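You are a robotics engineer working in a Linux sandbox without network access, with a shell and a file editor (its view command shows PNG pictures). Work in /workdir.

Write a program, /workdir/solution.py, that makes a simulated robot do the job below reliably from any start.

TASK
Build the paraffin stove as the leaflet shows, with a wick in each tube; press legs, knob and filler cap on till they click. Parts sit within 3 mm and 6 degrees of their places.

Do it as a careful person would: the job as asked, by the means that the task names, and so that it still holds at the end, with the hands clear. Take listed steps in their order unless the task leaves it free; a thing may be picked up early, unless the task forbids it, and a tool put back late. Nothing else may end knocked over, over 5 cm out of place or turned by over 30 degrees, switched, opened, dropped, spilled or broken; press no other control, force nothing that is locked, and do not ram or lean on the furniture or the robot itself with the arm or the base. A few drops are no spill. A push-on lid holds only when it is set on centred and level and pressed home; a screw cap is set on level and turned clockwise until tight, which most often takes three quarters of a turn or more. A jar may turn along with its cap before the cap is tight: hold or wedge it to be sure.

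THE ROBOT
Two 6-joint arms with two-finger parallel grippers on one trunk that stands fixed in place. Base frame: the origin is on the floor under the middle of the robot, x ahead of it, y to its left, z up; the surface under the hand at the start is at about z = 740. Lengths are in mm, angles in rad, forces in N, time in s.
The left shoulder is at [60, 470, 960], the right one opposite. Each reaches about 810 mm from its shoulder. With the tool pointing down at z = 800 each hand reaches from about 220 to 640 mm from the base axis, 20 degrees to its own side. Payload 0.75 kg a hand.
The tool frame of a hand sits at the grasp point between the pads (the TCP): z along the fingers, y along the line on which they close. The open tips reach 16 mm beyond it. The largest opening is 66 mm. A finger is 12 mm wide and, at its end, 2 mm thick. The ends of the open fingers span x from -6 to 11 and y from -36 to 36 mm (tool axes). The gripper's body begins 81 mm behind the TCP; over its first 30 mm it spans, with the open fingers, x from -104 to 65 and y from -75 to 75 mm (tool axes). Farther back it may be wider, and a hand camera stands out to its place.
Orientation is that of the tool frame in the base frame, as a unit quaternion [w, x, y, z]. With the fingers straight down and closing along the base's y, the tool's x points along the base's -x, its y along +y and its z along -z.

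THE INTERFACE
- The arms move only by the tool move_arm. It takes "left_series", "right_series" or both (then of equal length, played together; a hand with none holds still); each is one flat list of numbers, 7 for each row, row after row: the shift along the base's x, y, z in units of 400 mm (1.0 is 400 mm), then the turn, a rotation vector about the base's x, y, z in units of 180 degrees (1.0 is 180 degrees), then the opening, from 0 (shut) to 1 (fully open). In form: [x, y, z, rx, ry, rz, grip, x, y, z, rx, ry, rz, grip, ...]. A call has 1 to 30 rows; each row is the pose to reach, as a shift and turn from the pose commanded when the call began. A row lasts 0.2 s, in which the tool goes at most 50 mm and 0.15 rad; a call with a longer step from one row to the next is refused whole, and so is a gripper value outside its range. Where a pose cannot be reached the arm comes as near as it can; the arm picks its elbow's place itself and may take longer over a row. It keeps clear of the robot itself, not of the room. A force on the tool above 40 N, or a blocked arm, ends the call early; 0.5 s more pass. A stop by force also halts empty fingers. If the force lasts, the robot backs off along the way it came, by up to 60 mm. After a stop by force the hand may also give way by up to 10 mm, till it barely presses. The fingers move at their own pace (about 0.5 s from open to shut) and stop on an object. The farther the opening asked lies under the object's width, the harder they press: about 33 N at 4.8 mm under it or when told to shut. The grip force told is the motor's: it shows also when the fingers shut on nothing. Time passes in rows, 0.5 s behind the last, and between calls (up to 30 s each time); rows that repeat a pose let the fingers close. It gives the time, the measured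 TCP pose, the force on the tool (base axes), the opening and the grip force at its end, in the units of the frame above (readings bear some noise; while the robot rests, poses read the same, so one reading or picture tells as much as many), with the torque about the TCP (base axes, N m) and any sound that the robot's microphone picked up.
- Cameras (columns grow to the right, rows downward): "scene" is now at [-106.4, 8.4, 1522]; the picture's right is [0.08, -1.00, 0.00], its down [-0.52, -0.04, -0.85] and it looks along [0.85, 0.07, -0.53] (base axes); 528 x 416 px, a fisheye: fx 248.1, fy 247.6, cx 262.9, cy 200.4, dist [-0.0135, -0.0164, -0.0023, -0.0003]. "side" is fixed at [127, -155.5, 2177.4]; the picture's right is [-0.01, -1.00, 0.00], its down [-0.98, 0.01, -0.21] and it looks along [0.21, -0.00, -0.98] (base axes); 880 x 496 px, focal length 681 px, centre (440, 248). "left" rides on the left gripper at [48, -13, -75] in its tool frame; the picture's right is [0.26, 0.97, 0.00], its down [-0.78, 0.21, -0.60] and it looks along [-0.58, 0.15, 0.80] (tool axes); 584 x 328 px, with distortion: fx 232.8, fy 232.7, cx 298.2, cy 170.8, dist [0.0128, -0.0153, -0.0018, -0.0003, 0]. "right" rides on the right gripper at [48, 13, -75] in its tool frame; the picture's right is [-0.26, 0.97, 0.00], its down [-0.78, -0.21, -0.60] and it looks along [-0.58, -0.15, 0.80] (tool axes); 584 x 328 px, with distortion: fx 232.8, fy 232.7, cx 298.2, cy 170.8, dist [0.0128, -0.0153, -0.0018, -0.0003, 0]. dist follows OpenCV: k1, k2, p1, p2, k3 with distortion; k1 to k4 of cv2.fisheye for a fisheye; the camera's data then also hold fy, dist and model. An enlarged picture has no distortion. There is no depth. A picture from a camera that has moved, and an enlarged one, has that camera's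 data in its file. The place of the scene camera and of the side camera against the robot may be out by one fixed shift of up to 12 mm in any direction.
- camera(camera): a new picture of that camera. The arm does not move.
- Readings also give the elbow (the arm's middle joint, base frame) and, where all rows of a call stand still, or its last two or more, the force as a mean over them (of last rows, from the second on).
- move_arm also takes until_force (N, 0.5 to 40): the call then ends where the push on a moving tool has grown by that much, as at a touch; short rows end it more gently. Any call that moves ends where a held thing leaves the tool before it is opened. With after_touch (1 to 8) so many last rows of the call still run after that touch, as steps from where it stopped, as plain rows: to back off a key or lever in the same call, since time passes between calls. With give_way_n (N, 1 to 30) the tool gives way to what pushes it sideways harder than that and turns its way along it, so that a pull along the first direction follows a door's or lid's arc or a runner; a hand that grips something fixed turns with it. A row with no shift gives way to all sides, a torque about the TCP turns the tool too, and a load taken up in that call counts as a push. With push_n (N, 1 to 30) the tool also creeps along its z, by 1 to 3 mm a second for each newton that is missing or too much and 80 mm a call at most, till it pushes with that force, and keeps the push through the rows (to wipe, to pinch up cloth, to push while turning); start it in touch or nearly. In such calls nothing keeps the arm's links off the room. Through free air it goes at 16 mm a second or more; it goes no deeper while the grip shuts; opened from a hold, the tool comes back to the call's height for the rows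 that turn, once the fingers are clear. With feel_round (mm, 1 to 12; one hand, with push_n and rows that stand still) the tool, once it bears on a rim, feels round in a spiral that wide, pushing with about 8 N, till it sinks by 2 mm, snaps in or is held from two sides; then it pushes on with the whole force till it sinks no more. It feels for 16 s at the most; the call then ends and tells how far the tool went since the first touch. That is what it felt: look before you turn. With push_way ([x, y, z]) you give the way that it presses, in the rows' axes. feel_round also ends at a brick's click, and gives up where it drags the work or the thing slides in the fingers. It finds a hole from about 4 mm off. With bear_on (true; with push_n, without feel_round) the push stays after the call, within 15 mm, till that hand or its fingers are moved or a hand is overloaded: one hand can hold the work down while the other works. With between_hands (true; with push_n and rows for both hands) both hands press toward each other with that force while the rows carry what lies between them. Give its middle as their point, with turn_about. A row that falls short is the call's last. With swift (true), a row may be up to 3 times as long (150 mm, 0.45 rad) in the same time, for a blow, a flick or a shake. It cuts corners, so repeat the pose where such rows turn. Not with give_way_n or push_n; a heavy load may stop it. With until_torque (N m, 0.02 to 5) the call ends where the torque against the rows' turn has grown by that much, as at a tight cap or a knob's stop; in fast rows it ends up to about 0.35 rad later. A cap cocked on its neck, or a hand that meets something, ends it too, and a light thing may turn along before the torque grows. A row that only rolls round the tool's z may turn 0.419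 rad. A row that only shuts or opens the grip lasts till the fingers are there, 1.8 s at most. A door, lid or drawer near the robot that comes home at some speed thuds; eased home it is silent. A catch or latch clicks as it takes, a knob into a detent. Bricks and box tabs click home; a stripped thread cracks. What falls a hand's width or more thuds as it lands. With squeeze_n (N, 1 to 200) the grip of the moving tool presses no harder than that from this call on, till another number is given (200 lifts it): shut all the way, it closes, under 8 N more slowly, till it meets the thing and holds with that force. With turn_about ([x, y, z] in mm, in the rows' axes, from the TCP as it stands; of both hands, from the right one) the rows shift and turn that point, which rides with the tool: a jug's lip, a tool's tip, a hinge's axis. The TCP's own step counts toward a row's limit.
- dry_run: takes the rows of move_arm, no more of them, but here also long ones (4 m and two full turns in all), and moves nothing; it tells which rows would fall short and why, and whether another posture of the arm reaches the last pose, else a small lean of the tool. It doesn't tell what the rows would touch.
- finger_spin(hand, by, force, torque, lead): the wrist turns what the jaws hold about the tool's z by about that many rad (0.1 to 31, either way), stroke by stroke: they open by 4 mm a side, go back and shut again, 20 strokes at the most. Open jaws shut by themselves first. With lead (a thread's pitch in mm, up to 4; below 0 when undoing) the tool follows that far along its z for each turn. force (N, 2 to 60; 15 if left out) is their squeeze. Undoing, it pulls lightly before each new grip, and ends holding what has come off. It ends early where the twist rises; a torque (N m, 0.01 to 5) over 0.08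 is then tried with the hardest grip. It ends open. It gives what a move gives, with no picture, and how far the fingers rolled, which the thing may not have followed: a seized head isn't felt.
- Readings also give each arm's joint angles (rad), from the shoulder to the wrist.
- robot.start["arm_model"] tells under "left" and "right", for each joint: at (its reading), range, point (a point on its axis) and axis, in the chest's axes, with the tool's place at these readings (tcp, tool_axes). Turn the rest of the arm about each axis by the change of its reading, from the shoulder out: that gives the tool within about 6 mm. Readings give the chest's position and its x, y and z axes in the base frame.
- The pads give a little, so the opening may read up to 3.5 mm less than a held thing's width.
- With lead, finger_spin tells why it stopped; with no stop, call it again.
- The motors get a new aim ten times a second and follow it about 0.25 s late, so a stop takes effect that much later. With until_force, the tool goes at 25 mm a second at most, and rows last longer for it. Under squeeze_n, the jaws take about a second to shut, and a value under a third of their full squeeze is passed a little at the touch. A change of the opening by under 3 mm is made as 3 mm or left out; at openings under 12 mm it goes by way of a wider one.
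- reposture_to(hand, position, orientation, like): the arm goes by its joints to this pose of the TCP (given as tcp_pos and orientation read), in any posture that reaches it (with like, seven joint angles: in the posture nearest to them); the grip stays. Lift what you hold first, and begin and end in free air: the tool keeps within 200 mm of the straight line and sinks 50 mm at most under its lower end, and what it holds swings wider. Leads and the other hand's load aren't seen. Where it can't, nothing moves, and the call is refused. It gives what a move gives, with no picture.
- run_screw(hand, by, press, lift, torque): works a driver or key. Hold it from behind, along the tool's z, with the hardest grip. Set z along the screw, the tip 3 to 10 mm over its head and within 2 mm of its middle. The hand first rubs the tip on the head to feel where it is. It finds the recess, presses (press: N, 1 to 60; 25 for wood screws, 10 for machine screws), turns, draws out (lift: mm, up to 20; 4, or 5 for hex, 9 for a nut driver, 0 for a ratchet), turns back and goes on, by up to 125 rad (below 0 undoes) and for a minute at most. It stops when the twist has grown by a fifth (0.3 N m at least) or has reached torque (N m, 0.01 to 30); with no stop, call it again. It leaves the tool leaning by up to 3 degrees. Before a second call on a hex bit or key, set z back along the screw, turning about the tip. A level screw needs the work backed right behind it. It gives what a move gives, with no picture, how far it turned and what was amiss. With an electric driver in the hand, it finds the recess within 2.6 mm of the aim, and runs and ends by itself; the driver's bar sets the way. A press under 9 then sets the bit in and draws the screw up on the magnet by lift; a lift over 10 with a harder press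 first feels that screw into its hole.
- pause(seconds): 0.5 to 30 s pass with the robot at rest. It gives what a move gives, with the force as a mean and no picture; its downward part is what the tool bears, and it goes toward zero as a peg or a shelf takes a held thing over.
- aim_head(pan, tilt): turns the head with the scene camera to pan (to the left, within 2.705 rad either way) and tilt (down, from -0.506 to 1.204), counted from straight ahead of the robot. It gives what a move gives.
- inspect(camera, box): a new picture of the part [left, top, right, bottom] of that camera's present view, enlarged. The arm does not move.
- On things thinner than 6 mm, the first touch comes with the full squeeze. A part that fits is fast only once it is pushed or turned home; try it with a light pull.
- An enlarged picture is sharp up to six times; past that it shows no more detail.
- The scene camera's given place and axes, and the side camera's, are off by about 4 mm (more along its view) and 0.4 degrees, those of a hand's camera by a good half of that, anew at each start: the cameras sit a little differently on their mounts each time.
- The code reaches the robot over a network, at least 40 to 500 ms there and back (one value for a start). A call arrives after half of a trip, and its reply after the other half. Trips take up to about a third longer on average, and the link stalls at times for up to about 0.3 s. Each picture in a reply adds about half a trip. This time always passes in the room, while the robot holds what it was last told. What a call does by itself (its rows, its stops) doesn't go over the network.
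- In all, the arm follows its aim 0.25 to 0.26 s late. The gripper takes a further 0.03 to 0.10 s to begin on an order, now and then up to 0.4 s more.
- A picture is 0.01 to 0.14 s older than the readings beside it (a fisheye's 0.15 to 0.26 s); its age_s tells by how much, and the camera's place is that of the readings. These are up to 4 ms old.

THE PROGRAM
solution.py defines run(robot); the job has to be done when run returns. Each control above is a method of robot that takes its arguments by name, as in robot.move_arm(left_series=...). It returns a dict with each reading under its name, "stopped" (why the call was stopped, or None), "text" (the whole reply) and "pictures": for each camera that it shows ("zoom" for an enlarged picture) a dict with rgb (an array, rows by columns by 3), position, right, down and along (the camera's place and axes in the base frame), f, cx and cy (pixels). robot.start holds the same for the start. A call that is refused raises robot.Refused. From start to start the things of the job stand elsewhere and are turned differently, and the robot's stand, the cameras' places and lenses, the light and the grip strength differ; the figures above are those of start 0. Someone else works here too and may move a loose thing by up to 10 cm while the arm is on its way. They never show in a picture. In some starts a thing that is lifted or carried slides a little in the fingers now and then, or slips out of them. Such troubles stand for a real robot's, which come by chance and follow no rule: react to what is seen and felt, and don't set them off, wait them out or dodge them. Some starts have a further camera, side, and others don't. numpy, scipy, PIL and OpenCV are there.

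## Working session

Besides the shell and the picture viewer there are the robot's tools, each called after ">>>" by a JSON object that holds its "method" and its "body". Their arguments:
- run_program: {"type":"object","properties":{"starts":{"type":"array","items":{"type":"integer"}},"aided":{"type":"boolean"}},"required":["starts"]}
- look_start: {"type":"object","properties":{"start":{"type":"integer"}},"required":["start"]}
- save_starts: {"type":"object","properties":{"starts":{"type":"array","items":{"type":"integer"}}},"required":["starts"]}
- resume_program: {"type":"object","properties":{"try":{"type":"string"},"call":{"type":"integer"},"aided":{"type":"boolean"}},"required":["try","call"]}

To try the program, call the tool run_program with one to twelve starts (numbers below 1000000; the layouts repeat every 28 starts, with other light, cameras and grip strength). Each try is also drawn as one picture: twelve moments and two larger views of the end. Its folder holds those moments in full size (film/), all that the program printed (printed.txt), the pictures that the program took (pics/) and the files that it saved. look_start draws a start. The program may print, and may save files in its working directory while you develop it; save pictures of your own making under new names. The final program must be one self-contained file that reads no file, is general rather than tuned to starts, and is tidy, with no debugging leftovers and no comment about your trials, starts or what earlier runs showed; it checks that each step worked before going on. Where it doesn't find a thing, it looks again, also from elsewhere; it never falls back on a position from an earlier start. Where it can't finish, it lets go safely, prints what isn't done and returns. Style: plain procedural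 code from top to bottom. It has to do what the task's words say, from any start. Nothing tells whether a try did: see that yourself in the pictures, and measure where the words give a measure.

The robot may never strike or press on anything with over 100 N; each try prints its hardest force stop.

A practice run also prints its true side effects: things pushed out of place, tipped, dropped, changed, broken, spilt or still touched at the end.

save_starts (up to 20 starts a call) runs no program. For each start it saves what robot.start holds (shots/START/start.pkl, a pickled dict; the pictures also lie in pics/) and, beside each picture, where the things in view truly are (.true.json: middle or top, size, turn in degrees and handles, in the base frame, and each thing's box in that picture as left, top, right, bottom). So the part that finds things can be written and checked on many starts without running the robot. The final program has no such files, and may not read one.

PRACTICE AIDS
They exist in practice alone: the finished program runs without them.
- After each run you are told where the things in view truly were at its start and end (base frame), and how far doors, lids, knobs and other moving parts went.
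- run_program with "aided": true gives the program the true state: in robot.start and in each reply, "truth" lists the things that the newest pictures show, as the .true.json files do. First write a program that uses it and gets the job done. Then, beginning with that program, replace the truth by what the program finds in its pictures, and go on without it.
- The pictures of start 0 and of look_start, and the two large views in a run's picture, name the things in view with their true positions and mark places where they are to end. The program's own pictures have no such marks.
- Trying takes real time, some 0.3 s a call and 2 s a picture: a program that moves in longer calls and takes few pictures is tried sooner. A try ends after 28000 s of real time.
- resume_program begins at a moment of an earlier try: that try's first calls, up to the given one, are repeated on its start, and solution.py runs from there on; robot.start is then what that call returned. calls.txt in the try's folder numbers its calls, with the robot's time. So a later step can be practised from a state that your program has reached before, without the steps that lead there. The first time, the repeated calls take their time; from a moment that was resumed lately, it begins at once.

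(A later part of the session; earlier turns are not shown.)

```bash
cd /workdir && cat src/h_work.py
```

```text
# ---------------------------------------------------------------- picking up

def doubt_about(thing, pose):
    """How far a thing that stands or lies about may be from this pose."""
    shape, first_look = thing.shape, thing.tumbled and not thing.examined
    if shape is STAND:
        return slack(4, 3) if thing.last is not None or thing.arm else slack([4, 4, 1.5], [0.7, 0.7, 2])
    if shape in SLENDER and pose[2, 2] > 0.97:
        return slack([3.5, 3.5, 1], 0.01) + slack(0.01, [1.5, 1.5, 0.01], pose[:3, 3])
    tilt = 14 if shape in SMALL else 9 if first_look else 5
    return slack([6, 6, 5] if first_look else [4, 4, 2], 0.01) + slack(0.01, [tilt, tilt, 0.01], axes=pose[:3, :3])


def tumbles(thing):
    """The poses that a part may have, about the same middle, if it has fallen over."""
    shape = thing.shape
    if shape is STAND or shape in SLENDER or thing.examined or not thing.tumbled:
        return []
    ways = stances(shape)
    ways = [thing.pose @ flip(shape)] + ways + [way @ flip(shape) for way in ways[2:]]
    return [shift(carry(thing.pose - way, shape.middle)) @ way for way in ways]


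def refit(thing, pics):
    """Corrects the place of a thing that stands or lies about; tells whether the pictures show it."""
    shape, others = thing.shape, screens(thing)
    fits = [fit(shape, pose, doubt_about(thing, pose), pics, others) for pose in [thing.pose] + tumbles(thing)]
    seen = max(fits, key=lambda s: s.score * s.count / (s.count + 8))
    if seen.score < (0.55 if shape is KNOB else 0.42) or seen.count < 20:
        return False
    if shape is LEG and thing.tumbled and not thing.examined:
        doubt = slack([0.7, 0.7, 4], 0.3, axes=seen.pose[:3, :3])
        ends = [fit(LEG_ENDS, pose, doubt, pics, others) for pose in (seen.pose, seen.pose @ flip(LEG))]
        seen = max(ends, key=lambda s: s.score + 0.1 * s.pose[2, 2])
    thing.pose = seen.pose
    if thing.arm:
        thing.hold = inv(tool_pose(thing.arm)) @ seen.pose
    return True


def examine(thing):
    """Looks closely at a thing, and from another side if it is not made out."""
    target, others = carry(thing.pose, thing.shape.middle), screens(thing)
    marks = carry(thing.pose, thing.shape.beads)
    reach = 125 + 1.5 * max(thing.shape.radius, thing.shape.height / 2)
    views = []
    for _ in range(2):
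        options = []
        for arm in WORLD.arms:
            for q in lookouts(arm, target, (reach, reach + 110), (0, 50 * DEG), count=600)[:40]:
                eye = (tool_pose(arm, q) @ arm.mount)[:3, 3]
                merit = (-3 * blocked(marks, eye, others).mean() - norm(eye - target) / 300 - 0.08 * norm(q - arm.q)
                         + sum(2 * min(norm(unit(eye - target) - view), 0.6) for view in views))
                options.append((merit, arm, q, unit(eye - target)))
        if not options:
            break
        _, arm, q, view = max(options, key=lambda o: o[0])
        open_wide(arm)
        travel(arm, q)
        steady(arm)
        views.append(view)
        thing.examined = refit(thing, [zoom(arm, marks, 14)])
        if thing.examined:
            return
    lose(thing, 'is no longer where it was')


def make_room(arm, postures):
    """Takes the other arm away if it stands near any of these postures."""
    if apart(arm, *arm_balls(arm, postures)).min() < 45:
        park(other(arm))


def pick_up(plan):
    """Closes in on the part, looking twice, and lifts it off the board or out of the other hand."""
    thing, arm, giver = plan.thing, plan.arm, plan.thing.arm
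    planned = pose_of(thing)
    grasp = inv(planned) @ tool_pose(arm, plan.pick[2])
    if not giver:
        make_room(arm, plan.pick)
    travel(arm, plan.pick[0])
    set_grip(arm, plan.opening)
    pics, arm.retreat = [], tool_pose(arm)
    for back in (25, 0):
        thing.pose = pose_of(thing)
        marks = carry(thing.pose, thing.shape.beads)
        pics.append(zoom(arm, marks[norm(marks - carry(thing.pose, grasp[:3, 3])) < 150], 12))
        pics[-1].doubt = 0.25
        if not refit(thing, pics):
            if giver:
                raise Trouble(f'the {thing.name} cannot be made out in the other hand')
            lose(thing, 'is no longer where it was')
        change = gap(thing.pose, planned, grasp[:3, 3])
        tight = clearance(arm, solve(arm, thing.pose @ grasp), room(thing), alone=True) < -2.5
        if norm(change[:3]) > 10 or norm(change[3:]) > 12 * DEG or tight:
            raise Trouble(f'the {thing.name} lies otherwise than it seemed')
        miss = go(arm, thing.pose @ grasp @ shift(0, 0, -back), 3. if back else 1.5, free=back > 0)
    if miss > 4 or not max(plan.width - 5, 1) < set_grip(arm, 0) < plan.width + 3 + 0.25 * plan.skew:
        set_grip(arm, plan.opening)
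        raise Trouble(f'the fingers missed the {thing.name}')
    off_centre = carry(inv(tool_pose(arm)) @ thing.pose @ grasp, PAD) - PAD
    thing.home = None if giver else thing.pose
    thing.hold, thing.arm = shift(off_centre * [1, 0, 1]) @ inv(plan.grip), arm
    arm.load, arm.bearing, WORLD.worker = thing, True, arm
    arm.retreat = None if giver else pick_stroke(tool_pose(arm), thing.shape)[4]
    withdraw(arm)
    if giver:
        release(giver)
        park(giver)


def hand_over(thing, seat):
    """Passes the held part to the other hand."""
    posture = plan_meeting(thing, seat)
    park(other(thing.arm))
    travel(thing.arm, posture)
    steady(thing.arm)
    plan = plan_transfer(thing, seat)
    if plan is None:
        raise Trouble(f'the {thing.name} cannot be handed over')
    pick_up(plan)


# ---------------------------------------------------------------- watching a part go in

def register(pic):
    """Corrects a picture's place by the stove in it, so that what it shows is measured against the stove."""
    shape, pose, others = stove(), WORLD.tank.pose, screens(*WORLD.built)
    pic.doubt = 0.
    for doubt in slack(1.2 if pic.arm else 2.5, 0.35), slack(5, 1.2):
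        seen = fit(shape, pose, doubt, [pic], others)
        if seen.score > 0.4 and seen.count > 30:
            pic.fix, pic.doubt = pose @ inv(seen.pose), 0.15
            return True
    return False


def stove_view():
    corners = carry(WORLD.tank.pose, [[x, y, z] for x in (-100, 100) for y in (-100, 100) for z in (30, 200)])
    return zoom(None, corners, 10)


def align_scene():
    """Sets the scene camera's place right by the tank, so that it shows from now on whether the stove has moved."""
    pic = stove_view()
    if register(pic):
        WORLD.scene_fix = pic.fix @ WORLD.scene_fix


def follow_stove():
    """Checks by the scene camera that the stove still stands where it did."""
    pic, pose = stove_view(), WORLD.tank.pose
    pic.doubt = 0.1
    for doubt in slack([1.5, 1.5, 0.01], [0.01, 0.01, 0.6]), slack([7, 7, 0.01], [0.01, 0.01, 3]):
        seen = fit(stove(), pose, doubt, [pic], screens(*WORLD.built))
        if seen.count < 120:
            return
        if seen.score > 0.42:
            return move_stove(seen.pose)
    WORLD.doubtful = True
    raise Trouble('the stove is no longer where it was')


def seat_marks(thing, seat):
    """The foot of the part, and the mouth that it has to enter."""
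    foot = thing.shape.beads[thing.shape.beads[:, 2] < 1] * [1.05, 1.05, 1]
    return np.vstack([carry(pose_of(thing), foot + 2 * UP), carry(seat, foot + (thing.shape.craft.entry + 1) * UP)])


def shown_share(marks, camera, others, balls):
    eye, ahead = camera[:3, 3], unit(carry(inv(camera), marks))
    return 1 - (blocked(marks, eye, others) | shaded(marks, eye, *balls) | (np.abs(ahead[:, 1]) > 0.55)).mean()


def stance_now():
    return [(a, a.q, a.width) for a in WORLD.arms]


def watch_from(arm, thing, marks, postures, eyes):
    """Sets the free arm's camera where it sees the marks well, across the views so far, and out of the way."""
    others, target, carrier = screens(thing), marks.mean(0), other(arm)
    reach = 150 + 0.9 * thing.shape.radius
    options = lookouts(arm, target, (reach, reach + 150), (35 * DEG, 85 * DEG), count=2500, spare=40)
    options = np.vstack([arm.q, options[:150]])
    balls = arm_balls(arm, options)
    options = options[np.min([apart(arm, *balls, q) for q in postures], 0) > 45]
    hand, merits = arm_balls(carrier, carrier.q), []
    flat = np.array([1, 1, 0.15 if thing.shape in SLENDER else 0.7])
    for q in options:
        camera = tool_pose(arm, q) @ arm.mount
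        view = unit(target - camera[:3, 3])
        across = min([norm(np.cross(unit((target - e) * flat), unit(view * flat))) for e in eyes] + [0.75])
        merits.append(4 * shown_share(marks, camera, others, hand) + 3 * across - abs(view[2] + 0.45)
                      - abs(norm(target - camera[:3, 3]) - reach) / 250 - max(stretch(q) - 555, 0) / 40
                      - 9 * (view @ camera[:3, :3] @ [0, -0.25, 0.97] < 0.965)
                      - 0.1 * norm(q - arm.q) + 0.35 * np.array_equal(q, arm.q))
    for best in [options[i] for i in np.argsort(merits)[::-1][:4] if merits[i] > 0.5]:
        if np.array_equal(best, arm.q):
            return True
        if route(arm, best):
            travel(arm, best)
            set_grip(arm, 66) if arm.grip < 1 else steady(arm)
            return True
    return False


def stove_picture(arm, thing, marks):
    """A picture of the part and its surroundings on the stove, if the stove is recognised in it."""
    pic = zoom(arm, marks, max(42 - thing.shape.radius, 18))
    return [pic] if register(pic) else []


def foot_doubt(seen, shape):
    lever = seen.pose[:3, 3] - carry(seen.pose, shape.middle)
    foot = np.c_[np.eye(3), np.cross(lever, np.eye(3))]
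    return np.sqrt(np.linalg.eigvalsh((foot @ seen.cover @ foot.T)[:2, :2]).max())


def measure(thing, seat, postures):
    """Finds how the held part hangs in the fingers and against the stove, by views from several sides; by more of
    them once the part has missed its seat."""
    arm, shape, tool, pose = thing.arm, thing.shape, tool_pose(thing.arm), pose_of(thing)
    marks, others, balls = seat_marks(thing, seat), screens(thing), robot_balls(stance_now())
    body = carry(pose, shape.beads[shape.beads[:, 2] < 95])
    pics, found = [], None
    if shown_share(marks, camera_pose(WORLD.scene), others, balls) > 0.4:
        pics += stove_picture(None, thing, np.vstack([marks, body]))
    if shown_share(body, tool @ arm.mount, others, balls) > 0.3 and (not pics or shape.radius > 20):
        pics += stove_picture(arm, thing, np.vstack([marks, body]))
    for look in range(3):
        if watch_from(other(arm), thing, marks, postures, [camera_pose(p)[:3, 3] for p in pics if p.arm or not look]):
            for pic in stove_picture(other(arm), thing, np.vstack([marks, body])):
                creep = tool_pose(arm) @ inv(tool)
                pic.fix = inv(creep) @ pic.fix
                pics.append(pic)
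        for wide in (1, 3) if pics else ():
            doubt = slack(1, 0.3) + slack(wide * np.array([1.5, 0.5, 1.5]), wide * np.array([2, 3.5, 2]),
                                          carry(tool, PAD), tool[:3, :3])
            seen = fit(shape, pose, doubt, pics, others)
            if seen.score > (0.42 if found is None or wide == 1 else found.score + 0.04) and seen.count > 25:
                found = seen
            if seen.score > 0.6:
                break
        if found and foot_doubt(found, shape) < 0.7 and (look or not thing.missed):
            break
    if found is None and not pics:
        WORLD.doubtful = True
        raise Trouble('the stove is no longer where it was')
    if found is None:
        raise Trouble(f'the {thing.name} cannot be made out in the fingers')
    thing.hold = inv(tool) @ found.pose


def aligned(thing, seat):
    """The tool's pose that has the held part in its seat, with the least turn from where it is now."""
    return nearest_seat(thing, seat) @ inv(thing.hold)


def nearest_seat(thing, seat):
    pose = pose_of(thing)
    if thing.shape is STAND:
        return min(seat @ thing.shape.craft.turns, key=lambda T: norm(gap(T, pose)[3:]))
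    goal = swing(pose[:3, 2], seat[:3, 2], np.zeros(3)) @ pose
    goal[:3, 3] = seat[:3, 3]
    return goal


def height_over(thing, seat):
    return (pose_of(thing) - seat)[2, 3]


def align(thing, seat, hover, postures):
    """Holds the part straight over its seat, as the cameras confirm."""
    arm, craft = thing.arm, thing.shape.craft
    for _ in range(4):
        go(arm, shift(hover * UP) @ aligned(thing, seat), 3., thing.hold[:3, 3])
        measure(thing, seat, postures)
        low = solve(arm, shift(craft.short * UP) @ aligned(thing, seat))
        if clearance(arm, low, room(thing), alone=True) < -1 or not reachable(low, -0.08):
            raise Trouble(f'the {thing.name} has shifted in the fingers')
        miss = gap(shift(hover * UP) @ aligned(thing, seat), tool_pose(arm), thing.hold[:3, 3])
        if norm(miss[:2]) < 6 and norm(miss[3:]) < 6 * DEG:
            return
    raise Trouble(f'the {thing.name} does not come over its seat')


def enter(thing, seat):
    """Lets the part's foot into the mouth of its seat; if it sits on the rim, it is rubbed about a little."""
    arm, craft = thing.arm, thing.shape.craft
    foot = thing.hold[:3, 3]
    go(arm, shift((craft.entry + 5) * UP) @ aligned(thing, seat), 1.2, foot)
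    deep = shift((craft.entry - 8) * UP) @ aligned(thing, seat)
    for aside in [np.zeros(3)] + [polar(r, a + r) for r in (1.5, 3) for a in np.arange(4) * np.pi / 2]:
        glide(arm, shift(aside) @ deep, 3, free=False)
        if height_over(thing, seat) < craft.entry - 3.5:
            return True
    return False


def press(thing, seat):
    """Pushes the part straight down, ever harder, till it clicks."""
    arm, foot = thing.arm, thing.hold[:3, 3]
    for force in (11, 16, 20, 24, 27, 30):
        if thing.fast:
            break
        q = solve(arm, shift(max(height_over(thing, seat) - 3, 0) * UP) @ aligned(thing, seat))
        way = -np.sign(jacobian(arm, q, foot)[2]) * [0, 1, 1, 0, 1, 0]
        if play(arm, [aim_for(arm, q, 0.6 * way) + strain_for(arm, q, foot, -force * UP)] * 4)['stopped']:
            break
    steady(arm)
    return thing.fast


def release(arm):
    """Opens the fingers and draws the hand back."""
    thing, arm.load = arm.load, None
    if thing.arm is arm:
        thing.pose, thing.arm = pose_of(thing), None
    set_grip(arm, arm.width + 11)
    arm.retreat = tool_pose(arm) @ shift(0, 0, -55)
    withdraw(arm)


def put_in(thing, seat, postures):
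    """Carries the held part to its seat and fits it there."""
    arm, craft = thing.arm, thing.shape.craft
    make_room(arm, postures)
    travel(arm, postures[0])
    for hover in craft.hovers + craft.hovers[-1:]:
        align(thing, seat, hover, postures)
        if hover > craft.hovers[-1]:
            continue
        arm.retreat = shift(hover * UP) @ aligned(thing, seat)
        if enter(thing, seat) or thing.fast:
            arm.bearing = False
            glide(arm, shift((craft.short - 2) * UP) @ aligned(thing, seat), 6, free=False)
            if not craft.press or press(thing, seat):
                return release(arm)
        thing.missed = True
    raise Trouble(f'the {thing.name} does not go home')


def set_down(thing, seat):
    """Sets the held part down on the board, where it can best be taken on to the seat."""
    arm, plan = thing.arm, plan_stopover(thing, seat)
    if plan is None:
        raise Trouble(f'there is no place for the {thing.name}')
    make_room(arm, plan.postures)
    travel(arm, plan.postures[0])
    go(arm, shift(8 * UP) @ aligned(thing, plan.place), 2.)
    arm.bearing = False
    glide(arm, shift(-2 * UP) @ aligned(thing, plan.place), 3, free=False)
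    release(arm)
    thing.pose = nearest_seat(thing, plan.place)


def in_place(thing, seat):
    miss = gap(nearest_seat(thing, seat), thing.pose, thing.shape.middle)
    return norm(miss[:3] * [1, 1, 0.8]) < 2.6 and norm(miss[3:]) < 4 * DEG


def seated(thing, seat):
    """Looks at the part that was let go, from elsewhere too if in doubt; tells whether it sits in its place."""
    shape, others, balls = thing.shape, screens(thing), robot_balls(stance_now())
    guess, watcher = nearest_seat(thing, seat), other(WORLD.worker)
    marks = carry(guess, shape.beads)
    marks = marks[~blocked(marks, marks.mean(0) + 500 * UP, others)]
    pics, found = [], False
    for arm in watcher, WORLD.worker, None:
        camera = tool_pose(arm) @ arm.mount if arm else camera_pose(WORLD.scene)
        if len(pics) < 2 and shown_share(marks, camera, others, balls) > 0.3:
            pics += stove_picture(arm, thing, marks)
    for look in range(3):
        if look and watch_from(watcher, thing, marks, [WORLD.worker.q], [camera_pose(p)[:3, 3] for p in pics]):
            pics += stove_picture(watcher, thing, marks)
        for doubt in (slack([1, 1, 3], [1.5, 1.5, 0.5]), slack([3, 3, 8], [5, 5, 1])) if pics else ():
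            seen = fit(shape, guess, doubt, pics, others)
            if seen.score > 0.42:
                thing.pose, found = seen.pose, True
                break
        if found and (look or in_place(thing, seat)):
            return in_place(thing, seat)
    lose(thing, 'is not seen in its place')
```

```bash
cd /workdir && cat src/a_core.py src/f_find.py
```

```text
"""Builds the paraffin stove: knob, filler cap, wicks, sleeves, wind shield, flame spreader, legs and pot stand.

All places are measured by fitting edge models of the parts to the pictures. Both arms are first calibrated on the
tank. One hand then carries a part while the other hand's camera watches it go in. Poses are 4 x 4 matrices in mm.
"""
import cv2
import numpy as np
from scipy.optimize import least_squares
from scipy.spatial.transform import Rotation


class Record:
    """A bundle of named values."""

    def __init__(self, **values):
        vars(self).update(values)


class Trouble(Exception):
    """A step did not work out."""


DEG = np.pi / 180
UP = np.array([0., 0., 1.])
RNG = np.random.default_rng(0)
WORLD = Record(robot=None, arms=[], things=[], built=[], tank=None, board=None, table=None, scene=None,
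               scene_fix=np.eye(4), views=[], worker=None, current=None, doubtful=False)


# ---------------------------------------------------------------- poses

def shift(x, y=None, z=None):
    p = np.asarray(x, float) if y is None else np.stack(np.broadcast_arrays(x, y, z), -1)
    T = np.tile(np.eye(4), p.shape[:-1] + (1, 1))
    T[..., :3, 3] = p
    return T


def spin(axis, angle):
    angle = np.asarray(angle, float)
    T = np.tile(np.eye(4), angle.shape + (1, 1))
    i, j = (axis + 1) % 3, (axis + 2) % 3
    T[..., i, i] = T[..., j, j] = np.cos(angle)
    T[..., j, i] = np.sin(angle)
    T[..., i, j] = -np.sin(angle)
    return T


def twist(x, pivot=np.zeros(3)):
    """Turns by the rotation vector x[3:] about the pivot and shifts by x[:3]."""
    T = np.eye(4)
    T[:3, :3] = Rotation.from_rotvec(x[3:]).as_matrix()
    T[:3, 3] = x[:3] + pivot - T[:3, :3] @ pivot
    return T


def gap(A, B, point=np.zeros(3)):
    """Shift of a body's point and turn of the body on the way from pose B to pose A."""
    return np.r_[carry(A, point) - carry(B, point), Rotation.from_matrix(A[:3, :3] @ B[:3, :3].T).as_rotvec()]


def inv(T):
    return np.linalg.inv(T)


def carry(T, points):
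    points = np.asarray(points, float)
    if points.ndim == 1:
        return T[..., :3, :3] @ points + T[..., :3, 3]
    return points @ np.swapaxes(T[..., :3, :3], -1, -2) + T[..., None, :3, 3]


def norm(v):
    return np.linalg.norm(v, axis=-1)


def unit(v):
    return v / (norm(v)[..., None] + 1e-12)


def polar(radius, angle, z=0.):
    return np.stack(np.broadcast_arrays(radius * np.cos(angle), radius * np.sin(angle), z), -1)


def swing(a, b, pivot):
    """The smallest turn about the pivot that takes direction a to direction b."""
    axis = np.cross(a, b)
    return twist(np.r_[0, 0, 0, unit(axis) * np.arctan2(norm(axis), a @ b)], pivot)


# ---------------------------------------------------------------- arm kinematics

JOINTS = [0, 1, 3, 4, 5, 6]
LOWEST = np.array([-1.9, -1.3, 0.35, -2.7, -1.75, -2.95])
HIGHEST = np.array([1.9, 1.15, 2.9, 2.7, 2.0, 2.95])
ELBOW = np.array([59.55, 0., 300.])
FOREARM, HAND, LONGEST = 300., 199.74, 592.
PAD = np.array([4., 0., 10.])
STIFFNESS = np.array([157., 200., 350., 50., 117., 25.])
LEVERS = np.array([600., 650., 450., 150., 250., 100.])


def links(arm, q):
    """Upper arm, forearm and tool as the robot itself reckons them."""
    q = np.asarray(q)
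    upper = shift(arm.shoulder) @ spin(2, q[..., 0]) @ spin(1, q[..., 1])
    fore = upper @ shift(ELBOW) @ spin(1, q[..., 2])
    wrist = fore @ shift(FOREARM * UP) @ spin(2, q[..., 3]) @ spin(1, q[..., 4]) @ spin(2, q[..., 5])
    return upper, fore, wrist @ shift(HAND * UP)


def tool_pose(arm, q=None):
    """Where the tool truly is."""
    return arm.base @ links(arm, (arm.q if q is None else q) + arm.offset)[2]


def solve_read(arm, T, bend):
    """Joint angles for tool poses as the robot reckons them; bend is the sign of the wrist's pitch."""
    w = carry(T, -HAND * UP) - arm.shoulder
    d, upper = np.minimum(norm(w), 605.), norm(ELBOW)
    lean = np.arctan2(norm(w[..., :2]), w[..., 2])
    q1 = np.arctan2(w[..., 1], w[..., 0])
    q2 = lean - np.arccos(np.clip((upper ** 2 + d * d - FOREARM ** 2) / (2 * upper * d), -1, 1))
    q2 = q2 - np.arctan2(ELBOW[0], ELBOW[2])
    q3 = lean + np.arccos(np.clip((FOREARM ** 2 + d * d - upper ** 2) / (2 * FOREARM * d), -1, 1)) - q2
    M = spin(1, -q2 - q3) @ spin(2, -q1) @ T
    return np.stack([q1, q2, q3, np.arctan2(bend * M[..., 1, 2], bend * M[..., 0, 2]),
                     bend * np.arccos(np.clip(M[..., 2, 2], -1, 1)),
                     np.arctan2(bend * M[..., 2, 1], -bend * M[..., 2, 0])], -1)


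def solve(arm, T, bend=None):
    """Joint angles that bring the tool truly to T."""
    bend = np.sign(arm.q[4] + arm.offset[4]) if bend is None else bend
    return solve_read(arm, inv(arm.base) @ T, bend) - arm.offset


def stretch(q):
    """Distance from shoulder to wrist."""
    fold = q[..., 2] - np.arctan2(ELBOW[0], ELBOW[2])
    return np.sqrt(ELBOW @ ELBOW + FOREARM ** 2 + 2 * norm(ELBOW) * FOREARM * np.cos(fold))


def reachable(q, spare=0.):
    inside = ((q > LOWEST + spare) & (q < HIGHEST - spare)).all(-1)
    return inside & (stretch(q) < LONGEST - 100 * spare) & (np.abs(q[..., 4]) > 0.17 + spare)


def jacobian(arm, q, point=np.zeros(3)):
    here = links(arm, q)[2]
    return np.array([gap(T, here, point) for T in links(arm, q + 1e-5 * np.eye(6))[2]]).T * 1e5


# ---------------------------------------------------------------- finding things

BOARD_TOP = 752.
UPRIGHT = [np.eye(4)]
PARTS = (('wick rack', WICK_RACK), ('leg rack', LEG_RACK), ('pot stand', STAND), ('wind shield', SHIELD),
         ('outer sleeve', OUTER), ('inner sleeve', INNER), ('flame spreader', SPREADER), ('filler cap', CAP), ('knob', KNOB))


def add_thing(name, shape, pose=None):
    WORLD.things.append(Record(name=name, shape=shape, pose=pose, last=None, not_at=[], arm=None, hold=None, failures=0,
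                               detours=0, missed=False, home=None, examined=False, fast=False, tumbled=shape is KNOB))
    return WORLD.things[-1]


def flip(shape):
    return shift(0, 0, shape.height) @ spin(0, np.pi)


def stances(shape):
    """The ways in which a part can rest on a level surface: upright, on its head and on its side."""
    side = shift(-shape.height / 2, 0, shape.radius) @ spin(1, np.pi / 2)
    lying = [spin(2, a) @ side for a in np.arange(0, np.pi, np.clip(4 / shape.height, 0.1, 0.4))]
    return UPRIGHT + [flip(shape)] + (lying if shape.height > 0.8 * shape.radius else [])


def sweep(shape, stance, pic, area, others, most):
    """Likely places of the model in the area (x0, x1, y0, y1), standing as in the given pose."""
    cell = max(0.1 * (camera_pose(pic)[2, 3] - stance[2, 3]), 35)
    found = []
    for x in np.arange(area[0] + cell / 2, area[1] + cell / 2, cell):
        for y in np.arange(area[2] + cell / 2, area[3] + cell / 2, cell):
            T = shift(x, y, 0) @ stance
            if not in_frame(pic, pixels(pic, carry(T, shape.middle)), -20):
                continue
            s = sightings(shape, T, pic, others)
            if len(s.uv) < 10:
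                continue
            blur, stride = (3 if shape.radius * s.scale > 20 else 1.5), len(s.uv) // 90 + 1
            steps = np.arange(-cell / 2, cell / 2, blur / s.scale)
            moves = np.dstack(np.meshgrid(steps, steps)).reshape(-1, 2)
            uv = s.uv[::stride] + np.tensordot(moves, s.J[::stride, :, :2], (-1, -1))
            merit = edge_score(pic, uv, s.normals[::stride], blur).mean(-1) * len(s.uv) / (len(s.uv) + 15)
            if shape.colour:
                inside = pixels(pic, carry(T, core(shape))) + (moves @ s.J[:, :, :2].mean(0).T)[:, None]
                merit += 2 * tint(shape, pic, inside).mean(-1)
            found += [(merit[i], shift(*moves[i], 0) @ T, pic) for i in np.argsort(-merit)[:20]]
    return distinct(found, shape, most)


def distinct(found, shape, most):
    best, spacing = [], max(10, 0.3 * shape.radius)
    for entry in sorted(found, key=lambda f: -f[0]):
        if len(best) < most and all(norm(carry(entry[1] - b[1], shape.middle)) > spacing for b in best):
            best.append(entry)
    return best


def judge(shape, seen):
    """A fit's worth by its edges, by how much of it shows, and by its colour."""
    inside = carry(seen.pose, core(shape))
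    colour = np.mean([np.sort(tint(shape, s.pic, pixels(s.pic, inside)))[3:].mean() for s in seen.seen])
    return seen.score * seen.count / (seen.count + 8) * min(4 * seen.seen[0].share, 1) + min(3 * colour, colour)


def vacant(points, thing):
    """Which points lie outside all other things, where a part could be."""
    free = distance(points, room(thing, WORLD.board)) > -1
    for t in WORLD.things:
        if t.pose is not None and not t.arm and t.shape in (TANK, INNER, OUTER, SHIELD) and t is not thing:
            p = carry(inv(t.pose), points)
            free &= (norm(p[..., :2]) > min(t.shape.radius, 105)) | (p[..., 2] > t.shape.height)
    return free


def grounded(shape, seen):
    """A fit's pose, slid along the line of sight till the part just rests on the board or the table."""
    ray = unit(camera_pose(seen.seen[0].pic)[:3, 3] - carry(seen.pose, shape.middle))
    moves = np.outer(np.arange(-8, 12, 0.5), ray)
    floor = pack([(BOARD, WORLD.board.pose), (TABLE, WORLD.table.pose)])
    first = np.argmax(distance(carry(seen.pose, shape.beads) + moves[:, None], floor).min(1) > -0.2)
    return shift(moves[first]) @ seen.pose if first else seen.pose


def resting_ways(thing):
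    """How the thing may stand or lie on the board, and how far it may be off from that."""
    if thing.shape in (WICK_RACK, LEG_RACK):
        return UPRIGHT, slack([5, 5, 0.3], [0.1, 0.1, 2])
    if thing.shape is STAND:
        levels = (12,) if thing.last is None else (8, 22, 36)
        ways = [shift(0, 0, level) @ spin(2, a * DEG) for level in levels for a in range(-60, 60, 15)]
        return ways, slack([5, 5, 1], [0.5, 0.5, 5]) if thing.last is None else slack(6, 6)
    tumbled = thing.tumbled or thing.shape in SLENDER or len(thing.not_at) > 1
    ways = [shift(0, 0, -3) @ way for way in (stances(thing.shape) if tumbled else UPRIGHT)]
    return ways, slack([5, 5, 4], 18 if thing.shape.height < 30 else 12)


def search(thing, tiles, least, shunned=()):
    """Looks for the thing within the tiles (picture, area), and notes its place if a fit is worth that much."""
    shape, others, best = thing.shape, screens(thing, margin=2.5), None
    ways, doubt = resting_ways(thing)
    floor = WORLD.board.pose.copy()
    floor[:2, 3] = 0

    def possible(T):
        middle = carry(T, shape.middle)
        return vacant(middle, thing) and all(norm(middle - p) > 12 for p in shunned)

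    found = [entry for pic, area in tiles for way in ways for entry in sweep(shape, floor @ way, pic, area, others, 4)]
    for _, T, pic in distinct([f for f in found if possible(f[1])], shape, 5):
        seen = fit(shape, T, doubt, [pic], others)
        if seen.count and judge(shape, seen) > least and possible(seen.pose):
            least, best = judge(shape, seen), seen
    if best:
        thing.pose = best.pose if shape in (WICK_RACK, LEG_RACK, STAND) else grounded(shape, best)
        stock(thing)
    return best is not None


def stock(thing):
    """Adds what comes with a thing: the wicks or legs in a rack, the battens under the pot stand."""
    for rack, name, shape, holes in (WICK_RACK, 'wick', WICK, WICK_HOLES), (LEG_RACK, 'leg', LEG, LEG_HOLES):
        for x, y in holes if thing.shape is rack else ():
            add_thing(name, shape, thing.pose @ shift(x, y, 0))
    if thing.shape is STAND and thing.last is None:
        add_thing('battens', BATTENS, thing.pose)


def work_area(x0=-270, x1=240, y0=-510, y1=420):
    x, y = WORLD.board.pose[:2, 3]
    return x + x0, x + x1, y + y0, y + y1


def overview():
    """Enlarged pictures from the scene camera that together cover the work area."""
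    tiles = []
    for x0, x1 in (-270, -50), (-50, 240):
        for y0, y1 in (-510, -200), (-200, 110), (110, 420):
            area = work_area(x0, x1, y0, y1)
            corners = [[x, y, WORLD.board.pose[2, 3] + z] for x in area[:2] for y in area[2:] for z in (0, 60)]
            tiles.append((zoom(None, corners, 30), area))
    return tiles


def stove():
    """The tank with all that sits on it, as one model in the tank's frame."""
    solids, rings, sides, wires = [], [], [], []
    for part in WORLD.built:
        shape, T = part.shape, inv(WORLD.tank.pose) @ part.pose

        def at(z):
            return carry(T, z * UP)

        solids += [(T @ S, half, inner) for S, half, inner in shape.solids]
        rings += [(r, at(z)[2], *carry(T, [x, y, z])[:2]) for r, z, x, y in shape.rings]
        sides += [(r, at(low)[2], at(high)[2], *carry(T, [x, y, high])[:2]) for r, low, high, x, y in shape.sides]
        wires += [(r, at(z)[2], *at(z)[:2]) for r, z, _, _ in shape.wires]
    return model(solids, rings, sides, TANK.lines, wires)


def move_stove(pose):
    change = pose @ inv(WORLD.tank.pose)
    for part in WORLD.built:
        part.pose = change @ part.pose


def find_stove():
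    """Finds the tank and what sits on it by the scene camera, anywhere on the board."""
    shape, level, others = stove(), WORLD.tank.pose[2, 3], pack([(CART, np.eye(4))])
    pic = zoom(None, [[x, y, level] for x in (330, 680) for y in (-330, 330)], 10)
    fits = []
    for _, T, _ in sweep(shape, shift(0, 0, level), pic, (345, 680, -320, 320), others, 3):
        close = zoom(None, carry(T, shape.middle), 140)
        close.doubt = 0.1 if WORLD.doubtful else close.doubt
        doubt = slack([6, 6, 0.1 if WORLD.doubtful else 3], [0.3, 0.3, 5])
        fits += [fit(shape, T @ spin(2, turn * DEG), doubt, [close], others) for turn in range(-45, 46, 15)]
        seen = max(fits, key=lambda s: s.score)
        if seen.score > 0.45:
            WORLD.doubtful = False
            return move_stove(swing(seen.pose[:3, 2], UP, carry(seen.pose, shape.middle)) @ seen.pose)
    raise Trouble('the tank was not found')


def survey():
    """Notes where the board, the racks and the parts are, as far as the scene camera can see them."""
    tiles = overview()
    WORLD.board.pose = fit(BOARD, WORLD.board.pose, slack([8, 8, 0.1], [0.01, 0.01, 1]), [pic for pic, _ in tiles],
                           screens()).pose
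    for thing in [t for t in WORLD.things if t.pose is None]:
        search(thing, tiles, 0.35, thing.not_at)


def visible(points, pic, camera, others):
    ahead = carry(inv(camera), points)[:, 2] > 40
    return ahead & in_frame(pic, pixels(pic, points, camera), 15) & ~blocked(points, camera[:3, 3], others)


def scout(thing):
    """Searches with the hands' cameras: first where the scene camera cannot see, and where the thing last was."""
    x0, x1, y0, y1 = work_area(x1=200)
    spots = np.array([(x, y, WORLD.board.pose[2, 3] + 8) for x in np.arange(x0 + 30, x1, 18) for y in np.arange(y0, y1, 18)])
    others = screens(thing)
    spots = spots[vacant(spots, thing) & (distance(spots, others) > 6)]
    weights = np.where(blocked(spots, camera_pose(WORLD.scene)[:3, 3], others), 1, 0.03)
    weights *= np.where(spots[:, 0] < WORLD.tank.pose[0, 3] + 70, 1, 0.1)
    if thing.last is not None:
        weights += np.exp(-norm(spots[:, :2] - thing.last[:2]) / 60)
    for _ in range(12):
        options = []
        for target in RNG.choice(spots, 10, p=weights / weights.sum()):
            for arm in [a for a in WORLD.arms if not a.load]:
                for q in lookouts(arm, target, (230, 340), (0, 40 * DEG), count=150, spare=60)[:3]:
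                    camera = tool_pose(arm, q) @ arm.mount
                    shown = visible(spots, arm.whole, camera, others) & (norm(spots - target) < 170)
                    options.append((weights[shown].sum(), arm, q, shown))
        if not options:
            continue
        _, arm, q, shown = max(options, key=lambda o: o[0])
        travel(arm, q)
        open_wide(arm)
        low, high = spots[shown].min(0) - 9, spots[shown].max(0) + 9
        pic = zoom(arm, spots[shown], 20 + thing.shape.radius / 2)
        if search(thing, [(pic, (low[0], high[0], low[1], high[1]))], 0.42):
            return
        weights[shown] *= 0.02
    raise Trouble(f'the {thing.name} was not found')


def find_missing():
    """Looks for whatever is missing: by the scene camera with the arms out of its view, then by the hands'."""
    if WORLD.doubtful or any(t.pose is None for t in WORLD.things):
        for arm in WORLD.arms:
            park(arm, insist=False)
        if WORLD.doubtful:
            find_stove()
        survey()
    for thing in [t for t in WORLD.things if t.pose is None]:
        scout(thing)


def begin(robot):
    """Raises both arms out of the view and takes stock of the table."""
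    WORLD.robot = robot
    WORLD.arms = [make_arm(side, robot.start) for side in ('left', 'right')]
    for arm in WORLD.arms:
        arm.whole = develop(robot.start['pictures'][arm.side], arm)
        find_mount(arm, arm.whole)
    for arm in WORLD.arms:
        hop(arm, np.r_[arm.q[0], arm.rest[1:3], arm.q[3:]])
        hop(arm, arm.rest)
    take(robot.aim_head(pan=0., tilt=0.9))
    WORLD.scene = photograph(None)
    WORLD.tank = add_thing('tank', TANK, shift(0, 0, BOARD_TOP))
    WORLD.built = [WORLD.tank]
    find_stove()
    WORLD.board, WORLD.table = add_thing('board', BOARD, WORLD.tank.pose), add_thing('table', TABLE, WORLD.tank.pose)
    for name, shape in PARTS:
        add_thing(name, shape)
    survey()
```

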